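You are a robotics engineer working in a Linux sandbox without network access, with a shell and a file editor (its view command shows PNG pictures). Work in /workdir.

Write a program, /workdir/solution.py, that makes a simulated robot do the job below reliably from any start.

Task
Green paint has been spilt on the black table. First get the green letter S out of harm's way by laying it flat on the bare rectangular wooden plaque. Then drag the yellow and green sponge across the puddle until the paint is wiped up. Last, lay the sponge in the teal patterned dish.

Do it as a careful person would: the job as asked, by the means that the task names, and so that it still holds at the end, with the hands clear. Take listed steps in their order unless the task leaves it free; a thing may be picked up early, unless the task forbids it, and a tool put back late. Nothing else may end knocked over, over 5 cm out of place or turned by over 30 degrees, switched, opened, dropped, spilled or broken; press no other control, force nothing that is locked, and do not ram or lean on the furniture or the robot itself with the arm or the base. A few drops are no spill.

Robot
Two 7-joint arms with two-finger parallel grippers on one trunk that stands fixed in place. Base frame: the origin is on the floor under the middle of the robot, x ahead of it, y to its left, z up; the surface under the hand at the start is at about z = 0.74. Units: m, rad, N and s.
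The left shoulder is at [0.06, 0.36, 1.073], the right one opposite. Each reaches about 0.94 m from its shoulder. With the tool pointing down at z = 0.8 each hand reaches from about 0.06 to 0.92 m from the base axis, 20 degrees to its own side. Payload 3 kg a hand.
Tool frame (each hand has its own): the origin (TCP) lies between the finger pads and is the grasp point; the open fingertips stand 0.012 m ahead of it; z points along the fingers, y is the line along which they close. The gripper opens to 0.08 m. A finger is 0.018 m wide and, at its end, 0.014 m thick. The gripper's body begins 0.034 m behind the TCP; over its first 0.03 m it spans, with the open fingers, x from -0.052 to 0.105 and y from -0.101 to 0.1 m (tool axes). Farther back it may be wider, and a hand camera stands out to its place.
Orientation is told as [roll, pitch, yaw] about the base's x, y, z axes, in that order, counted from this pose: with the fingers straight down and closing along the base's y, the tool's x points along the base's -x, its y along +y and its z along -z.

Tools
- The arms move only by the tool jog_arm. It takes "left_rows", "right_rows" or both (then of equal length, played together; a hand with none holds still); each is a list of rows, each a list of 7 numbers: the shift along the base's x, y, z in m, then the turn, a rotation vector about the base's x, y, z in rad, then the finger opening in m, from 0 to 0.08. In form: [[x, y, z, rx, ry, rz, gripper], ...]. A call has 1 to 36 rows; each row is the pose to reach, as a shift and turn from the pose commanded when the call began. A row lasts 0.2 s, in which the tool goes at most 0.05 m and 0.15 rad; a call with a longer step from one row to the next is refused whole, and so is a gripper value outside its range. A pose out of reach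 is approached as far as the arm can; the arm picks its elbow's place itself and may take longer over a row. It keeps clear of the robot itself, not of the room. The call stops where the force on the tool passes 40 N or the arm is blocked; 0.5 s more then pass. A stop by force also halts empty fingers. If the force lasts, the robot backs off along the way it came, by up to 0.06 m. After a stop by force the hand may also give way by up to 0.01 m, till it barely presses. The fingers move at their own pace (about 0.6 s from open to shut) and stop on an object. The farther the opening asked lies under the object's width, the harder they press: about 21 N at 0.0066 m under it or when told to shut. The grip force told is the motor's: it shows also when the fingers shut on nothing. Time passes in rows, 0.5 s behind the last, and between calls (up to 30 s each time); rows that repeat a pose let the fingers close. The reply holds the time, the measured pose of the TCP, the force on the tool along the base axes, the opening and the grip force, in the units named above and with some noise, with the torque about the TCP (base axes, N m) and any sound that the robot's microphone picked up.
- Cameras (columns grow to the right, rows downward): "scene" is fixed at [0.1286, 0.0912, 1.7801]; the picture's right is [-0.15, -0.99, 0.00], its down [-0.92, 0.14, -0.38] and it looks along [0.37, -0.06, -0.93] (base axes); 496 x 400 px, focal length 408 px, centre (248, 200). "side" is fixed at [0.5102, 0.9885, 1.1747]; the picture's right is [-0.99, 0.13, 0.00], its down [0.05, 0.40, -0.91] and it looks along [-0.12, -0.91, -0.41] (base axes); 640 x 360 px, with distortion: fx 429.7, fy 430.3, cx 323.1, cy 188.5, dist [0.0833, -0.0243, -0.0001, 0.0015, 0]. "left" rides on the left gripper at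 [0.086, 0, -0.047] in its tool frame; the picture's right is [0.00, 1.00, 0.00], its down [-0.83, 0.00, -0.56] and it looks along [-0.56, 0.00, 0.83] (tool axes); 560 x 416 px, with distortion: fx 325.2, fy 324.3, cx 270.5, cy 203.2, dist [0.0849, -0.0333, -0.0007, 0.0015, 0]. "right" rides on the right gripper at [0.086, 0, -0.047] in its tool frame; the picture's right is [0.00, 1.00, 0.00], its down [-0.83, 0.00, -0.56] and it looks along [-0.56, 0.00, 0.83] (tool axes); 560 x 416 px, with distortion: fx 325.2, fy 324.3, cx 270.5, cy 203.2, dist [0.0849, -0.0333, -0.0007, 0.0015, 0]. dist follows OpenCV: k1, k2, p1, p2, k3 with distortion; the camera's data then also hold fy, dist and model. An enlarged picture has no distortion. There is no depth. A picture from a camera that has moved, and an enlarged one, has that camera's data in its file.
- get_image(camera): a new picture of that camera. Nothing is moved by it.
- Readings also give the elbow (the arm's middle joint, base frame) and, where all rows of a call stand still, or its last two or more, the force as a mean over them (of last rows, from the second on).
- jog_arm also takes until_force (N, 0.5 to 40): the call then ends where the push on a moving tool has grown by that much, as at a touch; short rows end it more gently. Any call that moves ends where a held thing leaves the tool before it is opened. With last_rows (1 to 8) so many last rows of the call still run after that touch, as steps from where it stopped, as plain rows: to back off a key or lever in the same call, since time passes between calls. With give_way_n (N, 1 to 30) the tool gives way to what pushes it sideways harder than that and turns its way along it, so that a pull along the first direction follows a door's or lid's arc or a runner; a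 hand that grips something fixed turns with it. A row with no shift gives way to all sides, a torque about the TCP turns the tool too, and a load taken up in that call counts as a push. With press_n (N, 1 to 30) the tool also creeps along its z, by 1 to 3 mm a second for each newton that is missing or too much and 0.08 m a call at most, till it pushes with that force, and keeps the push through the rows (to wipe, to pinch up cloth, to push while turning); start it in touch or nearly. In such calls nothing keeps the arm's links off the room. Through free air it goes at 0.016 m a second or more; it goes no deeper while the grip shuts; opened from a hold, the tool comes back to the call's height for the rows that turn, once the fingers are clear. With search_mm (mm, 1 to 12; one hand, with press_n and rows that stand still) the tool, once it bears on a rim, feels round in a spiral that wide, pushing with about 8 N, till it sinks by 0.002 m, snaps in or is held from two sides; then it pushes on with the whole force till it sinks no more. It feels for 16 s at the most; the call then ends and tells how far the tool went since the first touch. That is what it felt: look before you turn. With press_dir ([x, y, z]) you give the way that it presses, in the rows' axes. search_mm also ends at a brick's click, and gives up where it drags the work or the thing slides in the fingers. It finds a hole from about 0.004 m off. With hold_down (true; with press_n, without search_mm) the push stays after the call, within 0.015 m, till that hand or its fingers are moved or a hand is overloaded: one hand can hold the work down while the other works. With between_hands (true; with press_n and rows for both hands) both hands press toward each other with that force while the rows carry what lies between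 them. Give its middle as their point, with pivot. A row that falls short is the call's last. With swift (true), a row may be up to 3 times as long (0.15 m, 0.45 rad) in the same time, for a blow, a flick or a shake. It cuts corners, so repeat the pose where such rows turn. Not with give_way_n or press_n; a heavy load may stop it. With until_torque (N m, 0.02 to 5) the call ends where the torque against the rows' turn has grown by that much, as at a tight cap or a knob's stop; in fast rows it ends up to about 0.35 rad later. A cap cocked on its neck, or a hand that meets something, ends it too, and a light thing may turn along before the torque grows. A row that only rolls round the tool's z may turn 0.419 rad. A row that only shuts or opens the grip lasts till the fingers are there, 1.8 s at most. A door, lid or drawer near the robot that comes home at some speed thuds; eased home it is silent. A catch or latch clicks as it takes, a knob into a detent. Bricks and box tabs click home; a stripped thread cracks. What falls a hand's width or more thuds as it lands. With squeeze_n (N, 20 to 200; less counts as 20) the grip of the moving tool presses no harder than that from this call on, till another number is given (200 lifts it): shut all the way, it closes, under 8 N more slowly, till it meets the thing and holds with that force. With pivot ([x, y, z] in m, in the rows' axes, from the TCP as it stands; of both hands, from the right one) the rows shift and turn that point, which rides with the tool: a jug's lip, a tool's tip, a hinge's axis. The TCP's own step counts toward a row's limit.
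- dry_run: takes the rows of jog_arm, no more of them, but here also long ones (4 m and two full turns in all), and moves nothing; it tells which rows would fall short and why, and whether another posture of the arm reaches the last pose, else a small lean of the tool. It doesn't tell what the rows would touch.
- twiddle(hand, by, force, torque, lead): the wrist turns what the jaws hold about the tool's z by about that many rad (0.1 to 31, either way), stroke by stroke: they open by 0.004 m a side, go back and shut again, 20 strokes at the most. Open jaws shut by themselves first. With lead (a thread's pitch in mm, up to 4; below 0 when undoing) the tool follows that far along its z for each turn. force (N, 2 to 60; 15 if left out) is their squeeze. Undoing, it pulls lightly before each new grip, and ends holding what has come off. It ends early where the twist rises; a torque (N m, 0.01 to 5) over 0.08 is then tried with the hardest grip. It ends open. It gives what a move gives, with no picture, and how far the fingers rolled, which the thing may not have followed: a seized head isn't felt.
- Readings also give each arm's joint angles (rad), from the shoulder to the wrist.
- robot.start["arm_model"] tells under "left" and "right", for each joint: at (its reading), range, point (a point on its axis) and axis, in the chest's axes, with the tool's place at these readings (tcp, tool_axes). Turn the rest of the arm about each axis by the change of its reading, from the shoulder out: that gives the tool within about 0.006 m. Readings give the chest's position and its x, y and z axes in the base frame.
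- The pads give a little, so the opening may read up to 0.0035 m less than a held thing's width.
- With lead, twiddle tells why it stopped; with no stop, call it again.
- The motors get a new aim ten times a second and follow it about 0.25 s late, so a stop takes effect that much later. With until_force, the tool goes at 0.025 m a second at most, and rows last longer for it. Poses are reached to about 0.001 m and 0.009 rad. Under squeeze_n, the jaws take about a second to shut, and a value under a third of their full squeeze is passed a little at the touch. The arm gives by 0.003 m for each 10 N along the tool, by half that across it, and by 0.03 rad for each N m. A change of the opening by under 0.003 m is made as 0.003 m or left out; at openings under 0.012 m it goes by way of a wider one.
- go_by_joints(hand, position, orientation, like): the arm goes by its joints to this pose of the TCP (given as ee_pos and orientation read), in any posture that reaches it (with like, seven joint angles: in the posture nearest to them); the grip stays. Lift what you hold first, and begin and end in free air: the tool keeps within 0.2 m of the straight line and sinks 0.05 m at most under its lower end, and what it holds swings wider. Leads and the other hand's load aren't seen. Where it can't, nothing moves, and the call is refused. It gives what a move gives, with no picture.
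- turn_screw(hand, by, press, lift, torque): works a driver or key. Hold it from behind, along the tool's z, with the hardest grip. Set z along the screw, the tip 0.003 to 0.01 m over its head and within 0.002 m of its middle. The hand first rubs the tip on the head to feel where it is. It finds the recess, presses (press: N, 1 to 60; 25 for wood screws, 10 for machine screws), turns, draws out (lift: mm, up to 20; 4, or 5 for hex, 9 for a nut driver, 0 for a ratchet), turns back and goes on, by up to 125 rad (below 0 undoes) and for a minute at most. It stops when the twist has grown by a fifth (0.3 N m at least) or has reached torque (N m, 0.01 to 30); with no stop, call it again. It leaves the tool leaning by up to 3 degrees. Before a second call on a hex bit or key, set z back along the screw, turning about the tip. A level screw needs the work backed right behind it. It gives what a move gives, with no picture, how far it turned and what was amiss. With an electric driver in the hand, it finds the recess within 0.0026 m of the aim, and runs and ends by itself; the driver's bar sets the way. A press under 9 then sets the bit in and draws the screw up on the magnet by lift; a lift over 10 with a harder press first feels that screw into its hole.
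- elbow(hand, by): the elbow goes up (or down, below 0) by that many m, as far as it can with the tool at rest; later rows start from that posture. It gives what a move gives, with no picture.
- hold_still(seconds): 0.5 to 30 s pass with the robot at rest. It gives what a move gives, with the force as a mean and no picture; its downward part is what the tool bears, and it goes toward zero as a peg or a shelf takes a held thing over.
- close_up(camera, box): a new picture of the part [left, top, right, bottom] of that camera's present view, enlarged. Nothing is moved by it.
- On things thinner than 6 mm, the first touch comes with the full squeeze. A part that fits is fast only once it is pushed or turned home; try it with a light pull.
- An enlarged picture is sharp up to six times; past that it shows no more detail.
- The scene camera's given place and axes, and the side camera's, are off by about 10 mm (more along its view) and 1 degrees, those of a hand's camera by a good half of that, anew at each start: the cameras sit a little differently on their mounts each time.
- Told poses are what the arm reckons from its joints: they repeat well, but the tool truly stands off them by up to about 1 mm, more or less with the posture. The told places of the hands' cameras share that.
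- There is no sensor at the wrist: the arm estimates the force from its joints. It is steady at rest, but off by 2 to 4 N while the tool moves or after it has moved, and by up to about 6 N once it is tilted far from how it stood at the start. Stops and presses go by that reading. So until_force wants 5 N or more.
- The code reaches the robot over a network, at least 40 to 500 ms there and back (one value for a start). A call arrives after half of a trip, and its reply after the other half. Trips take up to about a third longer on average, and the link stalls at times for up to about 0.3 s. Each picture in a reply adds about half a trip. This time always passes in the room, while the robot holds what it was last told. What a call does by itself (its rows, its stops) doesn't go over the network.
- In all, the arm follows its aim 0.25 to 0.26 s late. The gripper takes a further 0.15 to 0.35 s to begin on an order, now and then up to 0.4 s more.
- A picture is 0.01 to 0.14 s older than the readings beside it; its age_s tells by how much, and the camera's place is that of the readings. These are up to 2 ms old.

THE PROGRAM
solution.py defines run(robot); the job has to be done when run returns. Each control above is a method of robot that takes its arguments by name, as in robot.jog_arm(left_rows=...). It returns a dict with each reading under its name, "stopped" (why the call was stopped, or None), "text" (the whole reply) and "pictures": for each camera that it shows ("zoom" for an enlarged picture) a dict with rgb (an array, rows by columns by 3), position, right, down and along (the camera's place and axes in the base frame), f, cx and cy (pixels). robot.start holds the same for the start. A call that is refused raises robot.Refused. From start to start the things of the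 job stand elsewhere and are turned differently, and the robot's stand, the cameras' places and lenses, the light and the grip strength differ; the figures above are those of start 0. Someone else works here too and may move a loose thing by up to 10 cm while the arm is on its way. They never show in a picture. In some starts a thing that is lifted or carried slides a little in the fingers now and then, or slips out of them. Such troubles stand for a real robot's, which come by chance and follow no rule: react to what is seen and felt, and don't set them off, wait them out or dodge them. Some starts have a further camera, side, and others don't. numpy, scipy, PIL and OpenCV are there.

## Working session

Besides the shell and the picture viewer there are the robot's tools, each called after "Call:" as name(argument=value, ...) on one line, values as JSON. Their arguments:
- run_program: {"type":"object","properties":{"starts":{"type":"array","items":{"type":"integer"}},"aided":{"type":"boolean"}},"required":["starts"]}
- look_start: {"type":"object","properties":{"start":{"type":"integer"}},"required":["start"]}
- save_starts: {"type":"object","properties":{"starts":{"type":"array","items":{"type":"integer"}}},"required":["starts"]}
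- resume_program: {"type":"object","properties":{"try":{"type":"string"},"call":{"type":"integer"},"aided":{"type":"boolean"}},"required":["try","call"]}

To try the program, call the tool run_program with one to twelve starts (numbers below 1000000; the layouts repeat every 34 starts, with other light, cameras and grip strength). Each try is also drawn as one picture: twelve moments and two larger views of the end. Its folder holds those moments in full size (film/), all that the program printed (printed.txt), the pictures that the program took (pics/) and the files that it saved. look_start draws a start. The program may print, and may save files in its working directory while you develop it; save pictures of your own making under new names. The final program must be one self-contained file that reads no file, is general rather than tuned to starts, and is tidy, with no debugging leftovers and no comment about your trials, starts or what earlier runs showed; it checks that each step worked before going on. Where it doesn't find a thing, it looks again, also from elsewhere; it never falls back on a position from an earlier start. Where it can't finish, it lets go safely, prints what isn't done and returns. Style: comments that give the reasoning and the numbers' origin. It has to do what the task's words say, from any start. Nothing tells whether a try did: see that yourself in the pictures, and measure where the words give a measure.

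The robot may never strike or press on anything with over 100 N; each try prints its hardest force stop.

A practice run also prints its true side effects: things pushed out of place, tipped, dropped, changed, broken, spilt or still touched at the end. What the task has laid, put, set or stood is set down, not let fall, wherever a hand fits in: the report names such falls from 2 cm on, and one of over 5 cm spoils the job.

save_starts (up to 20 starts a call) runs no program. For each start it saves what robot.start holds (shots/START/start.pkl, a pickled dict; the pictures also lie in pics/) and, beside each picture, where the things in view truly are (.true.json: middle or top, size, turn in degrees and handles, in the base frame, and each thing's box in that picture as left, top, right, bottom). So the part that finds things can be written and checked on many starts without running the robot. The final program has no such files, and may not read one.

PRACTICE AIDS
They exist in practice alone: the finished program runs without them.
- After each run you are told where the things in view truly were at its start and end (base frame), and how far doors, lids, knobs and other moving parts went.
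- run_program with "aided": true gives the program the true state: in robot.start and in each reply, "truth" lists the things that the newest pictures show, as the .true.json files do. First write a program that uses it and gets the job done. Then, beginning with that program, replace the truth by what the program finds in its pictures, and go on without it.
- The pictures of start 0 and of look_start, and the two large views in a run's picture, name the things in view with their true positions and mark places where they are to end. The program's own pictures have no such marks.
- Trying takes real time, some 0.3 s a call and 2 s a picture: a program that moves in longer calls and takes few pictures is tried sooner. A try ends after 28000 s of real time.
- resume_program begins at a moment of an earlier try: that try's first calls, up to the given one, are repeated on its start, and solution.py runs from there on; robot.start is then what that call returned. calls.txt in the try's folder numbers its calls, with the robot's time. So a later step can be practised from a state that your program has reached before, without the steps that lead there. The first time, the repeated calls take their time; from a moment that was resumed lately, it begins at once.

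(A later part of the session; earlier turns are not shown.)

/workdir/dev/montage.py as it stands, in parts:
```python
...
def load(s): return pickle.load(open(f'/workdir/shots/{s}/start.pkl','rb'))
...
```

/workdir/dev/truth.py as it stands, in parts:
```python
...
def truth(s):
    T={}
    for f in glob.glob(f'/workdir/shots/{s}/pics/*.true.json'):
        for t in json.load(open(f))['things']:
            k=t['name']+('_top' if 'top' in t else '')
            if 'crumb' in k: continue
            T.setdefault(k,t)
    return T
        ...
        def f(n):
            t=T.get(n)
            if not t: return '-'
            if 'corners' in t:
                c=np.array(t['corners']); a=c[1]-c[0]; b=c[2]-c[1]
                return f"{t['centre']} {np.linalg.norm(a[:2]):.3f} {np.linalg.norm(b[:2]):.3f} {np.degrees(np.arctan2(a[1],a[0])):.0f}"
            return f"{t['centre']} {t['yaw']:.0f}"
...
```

```bash
cd /workdir; cat > dev/p1_vision.py <<'E'
"""Lay the letter S on the plaque, wipe up the paint, lay the sponge in the dish.

The left hand moves the letter and afterwards serves as an eye over the
puddle; the right hand works the sponge. Things are found by colour and
outline, and measured by fitting that outline to the edges in the pictures.
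Lengths are in m and angles in rad, in the base frame unless said otherwise.
"""
from collections import namedtuple

import cv2
import numpy as np
from scipy.optimize import least_squares
from scipy.spatial.transform import Rotation

TABLE = 0.74                                # height of the table top
WORK_AREA = ((0.20, -0.72), (0.95, 0.66))   # corners of what the hands can reach of it


# ---------------------------------------------------------------- geometry

def about_z(angle):
    return Rotation.from_rotvec([0.0, 0.0, angle])


def wrap(angle, period=2 * np.pi):
    """The angle brought into -period/2 .. period/2."""
    return (angle + period / 2) % period - period / 2


def ramp(value, zero, one):
    """A soft threshold: 0 at `zero`, 1 at `one`, in either order."""
    return np.clip((value - zero) / (one - zero), 0.0, 1.0)


def at_height(xy, z):
    xy = np.asarray(xy, float)[..., :2]
    return np.concatenate([xy, np.full(xy.shape[:-1] + (1,), z)], axis=-1)


class Pose(namedtuple("Pose", "place turn")):
    """A frame: of a thing (origin in the middle of its underside), or of a
    hand (the TCP, turned from the fingers-down pose as the readings are)."""

    @staticmethod
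    def flat(xy, z, yaw):
        return Pose(at_height(xy, z), about_z(yaw))

    @property
    def yaw(self):
        x_axis = self.turn.apply([1.0, 0.0, 0.0])
        return np.arctan2(x_axis[1], x_axis[0])

    @property
    def tilt(self):
        return np.arccos(np.clip(self.turn.as_matrix()[2, 2], -1.0, 1.0))

    def to_base(self, points):
        return np.asarray(points) @ self.turn.as_matrix().T + self.place

    def from_base(self, points):
        return (np.asarray(points) - self.place) @ self.turn.as_matrix()

    def then(self, inner):
        """The frame `inner`, which is given in this frame, in the base frame."""
        return Pose(self.to_base(inner.place), self.turn * inner.turn)

    def raised(self, by):
        return Pose(self.place + [0.0, 0.0, by], self.turn)

    def at(self, z):
        return Pose(at_height(self.place, z), self.turn)

    def agrees(self, other, shift, angle):
        return (np.linalg.norm(self.place - other.place) < shift
                and (self.turn * other.turn.inv()).magnitude() < angle)


def grid(low, high, step):
    """Points of a regular grid; the first index runs along x, the second along y."""
    axes = [np.arange(a, b, step) for a, b in zip(low, high)]
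    return np.stack(np.meshgrid(*axes, indexing="ij"), axis=-1)


# ------------------------------------------------------------------ things

def rounded_rectangle(length, width, radius):
    corners = []
    for k, (sx, sy) in enumerate([(1, 1), (-1, 1), (-1, -1), (1, -1)]):
        arc = (k + np.linspace(0, 1, 6)) * np.pi / 2
        middle = [sx * (length / 2 - radius), sy * (width / 2 - radius)]
        corners.append(middle + radius * np.stack([np.cos(arc), np.sin(arc)], axis=1))
    return np.concatenate(corners)


class Thing:
    """An upright prism: its outline (anticlockwise, long side along x), its
    height, and `colour`, which rates each pixel of a View from 0 to 1."""

    def __init__(self, name, outline, height, colour, body=None, walls=True):
        self.name, self.outline, self.height, self.colour = name, outline, height, colour
        self.body = body or colour   # what counts as the thing right at its edge
        self.walls = walls           # whether its walls show from above
        closed = np.vstack([outline, outline[:1]])
        run = np.r_[0, np.cumsum(np.linalg.norm(np.diff(closed, axis=0), axis=1))]
        stations = np.linspace(0, run[-1], 140, endpoint=False)
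        self.rim = np.stack([np.interp(stations, run, closed[:, k]) for k in (0, 1)], axis=1)
        along = np.roll(self.rim, -1, axis=0) - np.roll(self.rim, 1, axis=0)
        self.along = at_height(along / np.linalg.norm(along, axis=1, keepdims=True), 0.0)
        self.outward = np.cross(self.along, [0.0, 0.0, 1.0])


# Colours are told by a View's `green` and `warm`. Measured under many lights
# they are about: table (0, 0), letter (0.28, -0.11), plaque (0.03, 0.55),
# sponge top (0.45, -0.08) and foam (0.3, 0.8), dish (0.17, -0.45), paint
# (0.17, 0.1), crate (0.09, -0.03). The ramps lie in the gaps between these.

def mint(v):
    return ramp(v.green, 0.11, 0.19) * ramp(v.warm, 0.08, 0.0) * ramp(v.warm, -0.42, -0.3)


def wood(v):
    return ramp(v.warm, 0.2, 0.36) * ramp(v.green, 0.2, 0.13) * ramp(v.green, -0.12, -0.06)


def sponge_colours(v):
    scourer = ramp(v.green, 0.18, 0.34) * ramp(v.green + 0.6 * v.warm, 0.24, 0.32)
    foam = ramp(v.green, 0.1, 0.18) * ramp(v.warm, 0.3, 0.5)
    return np.maximum(scourer, foam)


def glaze(v):
    """The dish is teal with white lines, so teal is smeared over the lines."""
    teal = ramp(v.warm, -0.3, -0.55) * ramp(v.green, 0.05, 0.12) * ramp(v.bright / v.dark, 1.0, 1.4)
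    return ramp(cv2.GaussianBlur(teal, (0, 0), 0.004 * v.pixels_per_m), 0.1, 0.35)


def glaze_or_rim(v):
    return np.maximum(ramp(v.bright / v.dark, 1.3, 3.0), ramp(v.warm, -0.3, -0.55) * ramp(v.green, 0.05, 0.12))


# The letter's outline in mm, traced from a picture taken from straight above.
S_OUTLINE = 0.001 * np.array([
    (71.8, 15.7), (68.6, 28.1), (64.4, 37.3), (60.0, 43.5), (53.6, 49.1), (46.6, 52.9), (31.8, 54.9),
    (21.4, 53.7), (11.8, 50.5), (-0.8, 42.9), (-8.8, 32.9), (-12.0, 24.1), (-15.0, 0.7), (-17.6, -5.9),
    (-20.2, -9.1), (-25.2, -11.5), (-30.6, -11.3), (-36.0, -8.9), (-39.4, -5.1), (-41.2, -0.3),
    (-41.8, 4.5), (-40.6, 12.1), (-36.6, 17.3), (-31.2, 21.1), (-28.4, 26.7), (-28.2, 42.1),
    (-29.4, 56.7), (-38.2, 55.7), (-48.4, 52.9), (-55.8, 48.7), (-62.0, 42.9), (-66.6, 36.7),
    (-69.6, 29.7), (-72.2, 8.1), (-72.6, -8.5), (-71.2, -21.1), (-66.6, -34.5), (-59.2, -45.3),
    (-53.2, -49.3), (-46.6, -51.7), (-37.6, -52.9), (-28.4, -52.5), (-19.0, -50.7), (-10.4, -47.3),
    (-2.2, -41.3), (3.4, -32.9), (6.2, -23.9), (8.4, -1.9), (10.4, 3.7), (13.6, 7.9), (18.2, 10.9),
    (24.8, 12.1), (30.8, 10.9), (34.6, 7.5), (37.4, 2.1), (38.0, -3.9), (35.8, -11.3), (32.0, -15.9),
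    (25.0, -22.3), (22.8, -28.3), (22.4, -37.9), (24.6, -55.1), (35.8, -56.7), (46.2, -53.9),
    (56.2, -46.7), (62.4, -37.9), (67.4, -25.9), (71.2, -10.9), (72.6, 2.9)])

LETTER = Thing("letter S", S_OUTLINE, 0.0295, mint)
PLAQUE = Thing("plaque", rounded_rectangle(0.170, 0.110, 0.014), 0.018, wood)
SPONGE = Thing("sponge", rounded_rectangle(0.090, 0.060, 0.008), 0.032, sponge_colours)
DISH = Thing("dish", rounded_rectangle(0.215, 0.109, 0.022), 0.020, glaze, glaze_or_rim, walls=False)


# ---------------------------------------------------------------- pictures

class View:
    """One picture with its camera. `mount` is the correction of the camera's
    told pose (turn, then shift, in its own axes), shared by all its pictures."""

    def __init__(self, picture, mount):
        self.picture, self.mount = picture, mount
        rgb = cv2.GaussianBlur(picture["rgb"].astype(np.float32), (0, 0), 0.8)
        self.size = np.array(rgb.shape[1::-1])
        # The dark, colourless pixels are table and floor: they give the white
        # balance, and the level that brightness is judged against.
        high, low = rgb.max(axis=2), rgb.min(axis=2)
        dull = (high < np.percentile(high, 60)) & (high - low < 0.35 * high + 3)
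        grey = np.median(rgb[dull], axis=0) + 1 if dull.any() else np.full(3, 50, np.float32)
        red, green, blue = cv2.split(rgb * (grey.mean() / grey))
        self.dark = max(float(grey.mean()), 30.0)
        self.bright = (red + green + blue) / 3
        # The 12 grey levels keep the grain of dark pixels from passing as colour.
        self.green = (green - (red + blue) / 2) / (self.bright + 12)
        self.warm = (red - blue) / (self.bright + 12)
        self.pixels_per_m = picture["f"] * -picture["along"][2] / (picture["position"][2] - TABLE)
        self.usable = np.ones(rgb.shape[:2], np.float32)   # 0 where the view is blocked
        self._rated = {}

    def rated(self, colour):
        if colour not in self._rated:
            self._rated[colour] = colour(self).astype(np.float32)
        return self._rated[colour]

    def project(self, points, mount=None):
        """Pixels of base points; NaN behind the camera and far beside its view."""
        p = self.picture
        mount = self.mount if mount is None else mount
        local = (points - p["position"]) @ np.array([p["right"], p["down"], p["along"]]).T
        local = (local - mount[3:]) @ Rotation.from_rotvec(mount[:3]).as_matrix()
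        depth = np.where(local[..., 2] > 0.01, local[..., 2], np.nan)
        x, y = local[..., 0] / depth, local[..., 1] / depth
        k1, k2, p1, p2, k3 = p.get("dist", np.zeros(5))
        r2 = np.minimum(x * x + y * y, 1.5)   # the lens polynomial holds within the picture only
        gain = 1 + k1 * r2 + k2 * r2 ** 2 + k3 * r2 ** 3
        x, y = (x * gain + 2 * p1 * x * y + p2 * (r2 + 2 * x * x),
                y * gain + 2 * p2 * x * y + p1 * (r2 + 2 * y * y))
        return np.stack([p["f"] * x + p["cx"], p.get("fy", p["f"]) * y + p["cy"]], axis=-1)

    @staticmethod
    def sample(image, pixels):
        """The image at a 2-D array of pixels; 0 outside it."""
        pixels = np.clip(np.nan_to_num(pixels, nan=-9.0), -9, 9999).astype(np.float32)
        return cv2.remap(image, pixels[..., 0], pixels[..., 1], cv2.INTER_LINEAR)

    def silhouette(self, thing, pose):
        """1 where the thing at this pose covers the picture."""
        mask = np.zeros(self.usable.shape, np.uint8)
        top, foot = (self.project(pose.to_base(at_height(thing.outline, z))) for z in (thing.height, 0.0))
        faces = [top]
        if thing.walls:
            faces += list(np.stack([top, np.roll(top, 1, 0), np.roll(foot, 1, 0), foot], axis=1))
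        for face in faces:
            if np.isfinite(face).all():
                cv2.fillPoly(mask, [np.round(face * 16).astype(np.int32)], 1, shift=4)
        return mask.astype(np.float32)

    def block(self, mask, margin=5):
        self.usable[cv2.dilate(mask.astype(np.uint8), np.ones((2 * margin + 1,) * 2, np.uint8)) > 0] = 0


def top_view(views, colour, points):
    """The mean rating of a grid of points in the views, and how many views show each."""
    total, count = np.zeros((2,) + points.shape[:2], np.float32)
    for view in views:
        pixels = view.project(points)
        seen = view.sample(view.usable, pixels) > 0.99
        total += seen * view.sample(view.rated(colour), pixels)
        count += seen
    return total / np.maximum(count, 1), count


def search(thing, views, base=TABLE, area=WORK_AREA):
    """Rough poses of a thing that lies flat on `base`, the likeliest first.

    Its outline is slid and turned over a top view. It scores for its colour
    inside and for other colours in a band around; unseen parts count nothing."""
    step, half = 0.003, 44   # a template 0.27 m across holds the largest thing
    points = at_height(grid(*area, step), base + thing.height)
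    rating, count = top_view(views, thing.colour, points)
    evidence = np.where(count > 0, rating - 0.5, 0).astype(np.float32)
    yaws = np.radians(np.arange(0, 360 if thing is LETTER else 180, 7.5))
    scores = []
    for yaw in yaws:
        corners = about_z(yaw).apply(at_height(thing.outline, 0.0))[:, 1::-1] / step + half
        inside = np.zeros((2 * half + 1,) * 2, np.uint8)
        cv2.fillPoly(inside, [np.round(corners * 16).astype(np.int32)], 1, shift=4)
        band = cv2.dilate(inside, cv2.getStructuringElement(cv2.MORPH_ELLIPSE, (11, 11))) - inside
        template = (inside / inside.sum() - band / band.sum()).astype(np.float32)
        scores.append(cv2.filter2D(evidence, -1, template, borderType=cv2.BORDER_CONSTANT))
    best, best_yaw = np.max(scores, axis=0), np.argmax(scores, axis=0)
    poses = []
    while best.max() > 0.2 and len(poses) < 3:
        i, j = np.unravel_index(best.argmax(), best.shape)
        poses.append(Pose.flat(points[i, j], base, yaws[best_yaw[i, j]]))
        best[np.linalg.norm(points - points[i, j], axis=-1) < 0.04] = 0
    return poses


# Points of a thing's outline (own frame), the pixels where the picture has
# its edge, the edge's normals, and how many points should have shown an edge.
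Edges = namedtuple("Edges", "view points pixels normals expected")


def find_edges(thing, pose, view, reach):
    """Look for the thing's silhouette within `reach` of where the pose puts it."""
    eye = pose.from_base(view.picture["position"])
    top = at_height(thing.rim, thing.height)
    # Where a wall faces the camera, the silhouette runs along its foot.
    foot = thing.walls & (np.sum((eye - top) * thing.outward, axis=1) > 0)
    points = np.where(foot[:, None], at_height(thing.rim, 0.0), top)
    pixels = view.project(pose.to_base(points))
    along = view.project(pose.to_base(points + 0.001 * thing.along)) - pixels
    normals = along[:, ::-1] * [-1, 1] / np.linalg.norm(along, axis=1, keepdims=True)
    distance = np.linalg.norm(eye - [0.0, 0.0, thing.height])
    span = int(reach * view.picture["f"] / distance) + 4
    offsets = np.arange(-span, span + 1.0)
    lines = pixels[:, None] + offsets[None, :, None] * normals[:, None]
    usable = view.sample(view.usable, lines) > 0.99
    behind_itself = foot & (view.sample(view.silhouette(thing, pose), lines)[:, span + 3] > 0.1)
    expected = usable[:, span - 3:span + 4].all(axis=1) & ~behind_itself

    # An edge is where the thing's colour ends. Along the top the brightness
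    # counts too, since a shaded wall of the same colour may lie beyond.
    body, bright = view.sample(view.rated(thing.body), lines), view.sample(view.bright, lines)
    if thing is LETTER:
        lit = body * bright
        body = np.where(foot[:, None], body, lit / (np.percentile(lit[expected].max(axis=1), 70) + 1)
                        if expected.any() else body)
    drop = (body[:, :-4] - body[:, 4:]) * usable[:, :-4] * usable[:, 4:]
    rows = np.arange(len(points))
    peak = np.argmax(drop * (1 - 0.4 * (offsets[2:-2] / span) ** 2), axis=1)
    good = expected & (drop[rows, peak] > 0.3)
    # The colour rating is no linear measure, so the exact place is taken as
    # the centre of the change in the picture's own colours around there.
    rgb = view.sample(view.picture["rgb"], lines).astype(np.float32)
    change = np.sum(np.diff(rgb, axis=1) ** 2, axis=2)
    change *= np.abs(offsets[:-1] + 0.5 - offsets[peak + 2][:, None]) < 2.6
    shift = np.sum(change * (offsets[:-1] + 0.5), axis=1) / (change.sum(axis=1) + 1e-6)
    return Edges(view, points[good], (pixels + shift[:, None] * normals)[good], normals[good], expected.sum())


def misses(edges, pose, mount=None):
    """How many pixels the outline at this pose lies off each edge that was found."""
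    pixels = edges.view.project(pose.to_base(edges.points), mount)
    return np.nan_to_num(np.sum((pixels - edges.pixels) * edges.normals, axis=1), nan=50.0)


def adjust(pose, all_edges, free=False, mount=None):
    """The pose that fits the edges best: slid and turned on its base or, if
    `free`, also lifted and tipped. With `mount` the camera's mount is fitted
    along with it. Returns both."""
    def moved(q):
        return Pose(pose.place + q[:3] * [1, 1, free], Rotation.from_rotvec(q[3:6] * [free, free, 1]) * pose.turn)

    def residuals(q):
        own = None if mount is None else q[6:]
        # Weak pulls settle what the edges leave open: toward the given pose,
        # and toward the told mount (good to about 0.01 rad and 0.006 m).
        pulls = [q[:3] / 0.02, q[3:6] / 0.3] + ([] if own is None else [own[:3] / 0.02, own[3:] / 0.012])
        return np.concatenate([misses(e, moved(q), own) for e in all_edges] + pulls)

    start = np.r_[np.zeros(6), [] if mount is None else mount]
    q = least_squares(residuals, start, loss="soft_l1", x_scale=0.01, max_nfev=15).x
    return moved(q), (None if mount is None else q[6:])


# A measured pose. `support` is the share of the edges in view that were found
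# where they belong, `extent` the share of the whole outline that these make.
Fit = namedtuple("Fit", "pose support extent")


def judge(thing, pose, views):
    found = expected = 0
    for view in views:
        edges = find_edges(thing, pose, view, 0.003)
        found += np.sum(np.abs(misses(edges, pose)) < 1.2 + 0.0006 * view.pixels_per_m)
        expected += edges.expected
    return Fit(pose, found / max(expected, 1), found / len(thing.rim))


def fit(thing, pose, views, free=False, reaches=(0.012, 0.007, 0.004, 0.002)):
    for reach in reaches:
        pose, _ = adjust(pose, [find_edges(thing, pose, view, reach) for view in views], free)
    return judge(thing, pose, views)


def detect(thing, views, base=TABLE, area=WORK_AREA):
    """The best fit of the thing in the views, or None."""
    guesses = search(thing, views, base, area)
    if thing is LETTER:   # an S turned half round looks almost the same
        guesses += [Pose(g.place, about_z(np.pi) * g.turn) for g in guesses[:1]]
    return max((fit(thing, guess, views) for guess in guesses), key=lambda f: f.support * min(f.extent, 0.5), default=None)
E
cat > dev/t_scene.py <<'E'
import sys,pickle,glob,time; sys.path.insert(0,'/workdir/dev')
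from p1_vision import *
from truth import truth
N={'daisy letter':LETTER,'bare plaque':PLAQUE,'sponge':SPONGE,'patterned dish':DISH}
def tyaw(t):
    if 'corners' in t:
        C=np.array(t['corners'])[:,:2]; e=max([C[1]-C[0],C[2]-C[1]],key=np.linalg.norm); return np.arctan2(e[1],e[0])
    return np.radians(t['yaw']+(90 if t['name']=='daisy letter' else 0))
def err(f,t,th):
    return 'd=%4.0f a=%4.0f s=%.2f e=%.2f'%(1000*np.linalg.norm(f.pose.place[:2]-t['centre'][:2]),np.degrees(wrap(f.pose.yaw-tyaw(t),2*np.pi if th is LETTER else np.pi)),f.support,f.extent) if f else '--------------------------'
if __name__=='__main__':
  for s in sorted(int(d.split('/')[-1]) for d in glob.glob('/workdir/shots/*')):
    d=pickle.load(open(f'/workdir/shots/{s}/start.pkl','rb')); T=truth(s)
    v=View(d['pictures']['scene'],np.zeros(6)); t0=time.time()
    print('%3d'%s,' | '.join(err(detect(th,[v]),T[n],th) if n in T else ' '*26 for n,th in N.items()),'%.1f'%(time.time()-t0))
E
python3 dev/t_scene.py
```

```text
  0 d=  15 a=  -0 s=0.81 e=0.68 | d=  18 a=  -1 s=0.80 e=0.80 | d=  16 a=  -0 s=1.00 e=1.00 | d=  21 a=   0 s=0.99 e=0.99 1.3
  1 d=  15 a=   0 s=0.82 e=0.79 | d=  16 a=  -1 s=0.81 e=0.81 | d=  13 a=  -0 s=1.00 e=1.00 | d=  10 a=   1 s=0.68 e=0.68 1.2
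  2 d=  14 a=   2 s=0.80 e=0.76 | d=   7 a=  -0 s=1.00 e=1.00 | d=  15 a=   1 s=0.99 e=0.99 | d=  16 a=   1 s=0.91 e=0.91 1.2
  3 d=  24 a=   1 s=0.78 e=0.70 | d=  31 a=  -0 s=1.00 e=1.00 | d=  22 a=   1 s=0.96 e=0.96 | d=  24 a=  -1 s=0.96 e=0.96 1.2
  4 d=  10 a=   1 s=0.90 e=0.90 | d=   5 a=   1 s=0.59 e=0.59 | d=  11 a=  -0 s=1.00 e=1.00 | d=  23 a=   6 s=0.24 e=0.24 1.2
  5 d=   9 a=   1 s=0.92 e=0.92 | d=  59 a=  84 s=0.31 e=0.31 | d=  10 a=   0 s=0.97 e=0.97 | d=  30 a=  15 s=0.21 e=0.21 1.2
  6 d=  12 a=  -0 s=0.83 e=0.83 | d=   7 a=  -0 s=0.59 e=0.59 | d=  14 a=  -0 s=0.99 e=0.99 | d=  16 a=   1 s=0.50 e=0.50 1.2
  7 d=   6 a=  -0 s=0.87 e=0.87 | d=   4 a=   0 s=0.71 e=0.71 | d=   8 a=  -1 s=1.00 e=1.00 | d=  11 a=  -0 s=1.00 e=1.00 1.1
  8 d=   7 a=   1 s=0.89 e=0.89 | d=  77 a=  -3 s=0.40 e=0.40 | d=  10 a=   0 s=0.96 e=0.96 | d=  12 a=  -0 s=0.76 e=0.76 1.2
  9 d=  14 a=   2 s=0.86 e=0.82 | d=  22 a=   1 s=1.00 e=1.00 | d=   8 a=   1 s=0.84 e=0.84 |                            1.0
 10 d=   2 a=   2 s=0.93 e=0.93 | d=   3 a=   1 s=0.99 e=0.99 | d=   4 a=   0 s=0.99 e=0.99 | d=   7 a=   1 s=1.00 e=1.00 1.2
 11 d=  22 a=   0 s=0.91 e=0.91 | d=  22 a=   0 s=0.65 e=0.65 | d=  19 a=  -2 s=0.95 e=0.95 | d=  18 a=  -1 s=0.87 e=0.87 1.3
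 12 d=  13 a=   1 s=0.92 e=0.92 | d=   9 a=   1 s=0.44 e=0.44 | d=  18 a=   2 s=0.44 e=0.44 | d=  20 a=  -0 s=0.46 e=0.46 1.2
 13 d=  17 a=   2 s=0.89 e=0.89 | d=  63 a=   1 s=0.68 e=0.51 | d=  15 a=  -0 s=0.89 e=0.89 | d=  17 a=   0 s=0.89 e=0.89 1.2
 14 d=  14 a=   1 s=0.80 e=0.68 | d=  10 a=   0 s=0.96 e=0.96 | d=  12 a=  -1 s=0.98 e=0.98 | d=  14 a=   0 s=0.77 e=0.77 1.4
 15 d=  22 a=   3 s=0.61 e=0.59 | d=  30 a=   1 s=0.69 e=0.69 | d=  18 a=   4 s=0.77 e=0.77 | d=  17 a=   1 s=0.44 e=0.44 1.6
 16 d=  26 a=   1 s=0.91 e=0.91 | d=  29 a=  -1 s=0.64 e=0.64 | d=  25 a=  -1 s=0.96 e=0.96 | d=  24 a=  -1 s=1.00 e=1.00 1.7
 17 d=   4 a=   1 s=0.77 e=0.74 | d=  11 a=   1 s=0.67 e=0.67 | d=   4 a=   1 s=1.00 e=1.00 | d=   2 a=   1 s=0.73 e=0.73 1.5
 18 d=   4 a=   2 s=0.82 e=0.74 | d=   2 a=  -0 s=0.93 e=0.93 | d=   7 a=   1 s=0.89 e=0.89 | d=   9 a=   1 s=1.00 e=1.00 2.2
 19 d=   1 a=   2 s=0.82 e=0.68 | d=   6 a=   0 s=0.97 e=0.97 | d=   4 a=   0 s=0.91 e=0.91 | d=   6 a=   1 s=1.00 e=1.00 1.5
 20 d=  13 a=   2 s=0.84 e=0.81 | d=  11 a=   1 s=0.78 e=0.78 | d=  10 a=   1 s=1.00 e=1.00 | d=  12 a=   0 s=0.96 e=0.96 1.4
 21 d=  24 a=  -0 s=0.84 e=0.81 | d=  57 a=  83 s=0.34 e=0.34 | d=  20 a=  -0 s=0.93 e=0.93 | d=  19 a=  -0 s=0.97 e=0.97 1.5
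 22 d=  20 a= 175 s=0.45 e=0.38 | d=  86 a=  -0 s=0.53 e=0.53 | d=  15 a=  -1 s=1.00 e=1.00 | d=  13 a=  -0 s=0.91 e=0.91 1.6
 23 d=  15 a=   2 s=0.84 e=0.69 | d=  20 a=   1 s=0.99 e=0.99 | d=  12 a=  -0 s=0.94 e=0.94 |                            1.2
 24 d=  26 a=-177 s=0.74 e=0.74 | d=  29 a= -88 s=0.38 e=0.38 | d=  29 a=   1 s=0.39 e=0.39 | d=  40 a=  -0 s=0.42 e=0.42 1.5
 25 d=  18 a=   0 s=0.91 e=0.91 | d=  14 a=  -0 s=0.80 e=0.80 | d=  18 a=  -1 s=0.99 e=0.99 | d=  19 a=   0 s=0.64 e=0.64 1.3
 26 d=  20 a=   1 s=0.95 e=0.95 | d=  24 a=   0 s=0.59 e=0.59 | d=  21 a=   1 s=0.99 e=0.99 | d=  22 a=   0 s=0.70 e=0.70 1.6
 27 d=   7 a=-179 s=0.82 e=0.77 | d=  27 a=  -2 s=0.29 e=0.29 | d=   5 a=   1 s=0.91 e=0.91 | d=   6 a=  -0 s=0.56 e=0.56 1.5
 28 d=  44 a=   5 s=0.70 e=0.64 | d=  30 a=   2 s=0.99 e=0.99 | d=  45 a=   1 s=0.99 e=0.99 | d=  47 a=  -1 s=0.67 e=0.67 1.5
 29 d=   7 a=   1 s=0.86 e=0.86 | d=   6 a=   1 s=0.74 e=0.74 | d=   8 a=  -1 s=0.79 e=0.79 | d=   8 a=   0 s=0.73 e=0.73 1.4
 30 d=   9 a= 179 s=0.65 e=0.64 | d=   4 a=  -1 s=0.65 e=0.65 | d=   9 a=   0 s=1.00 e=1.00 | d=  13 a=   6 s=0.59 e=0.59 1.5
 31 d=  10 a=   2 s=0.94 e=0.94 | d=  18 a=   0 s=0.74 e=0.74 | d=   7 a=   1 s=0.95 e=0.95 | d=   4 a=   1 s=0.74 e=0.74 1.5
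 32 d=  34 a=   0 s=0.90 e=0.90 | d=  50 a=   0 s=0.68 e=0.52 | d=  34 a=   0 s=0.99 e=0.99 | d=  34 a=  -0 s=0.96 e=0.96 1.4
 33 d=  28 a=  -1 s=0.89 e=0.89 | d=  33 a=   0 s=0.93 e=0.93 | d=  31 a=  -1 s=0.99 e=0.99 | d=  35 a=   2 s=0.39 e=0.39 1.4
```

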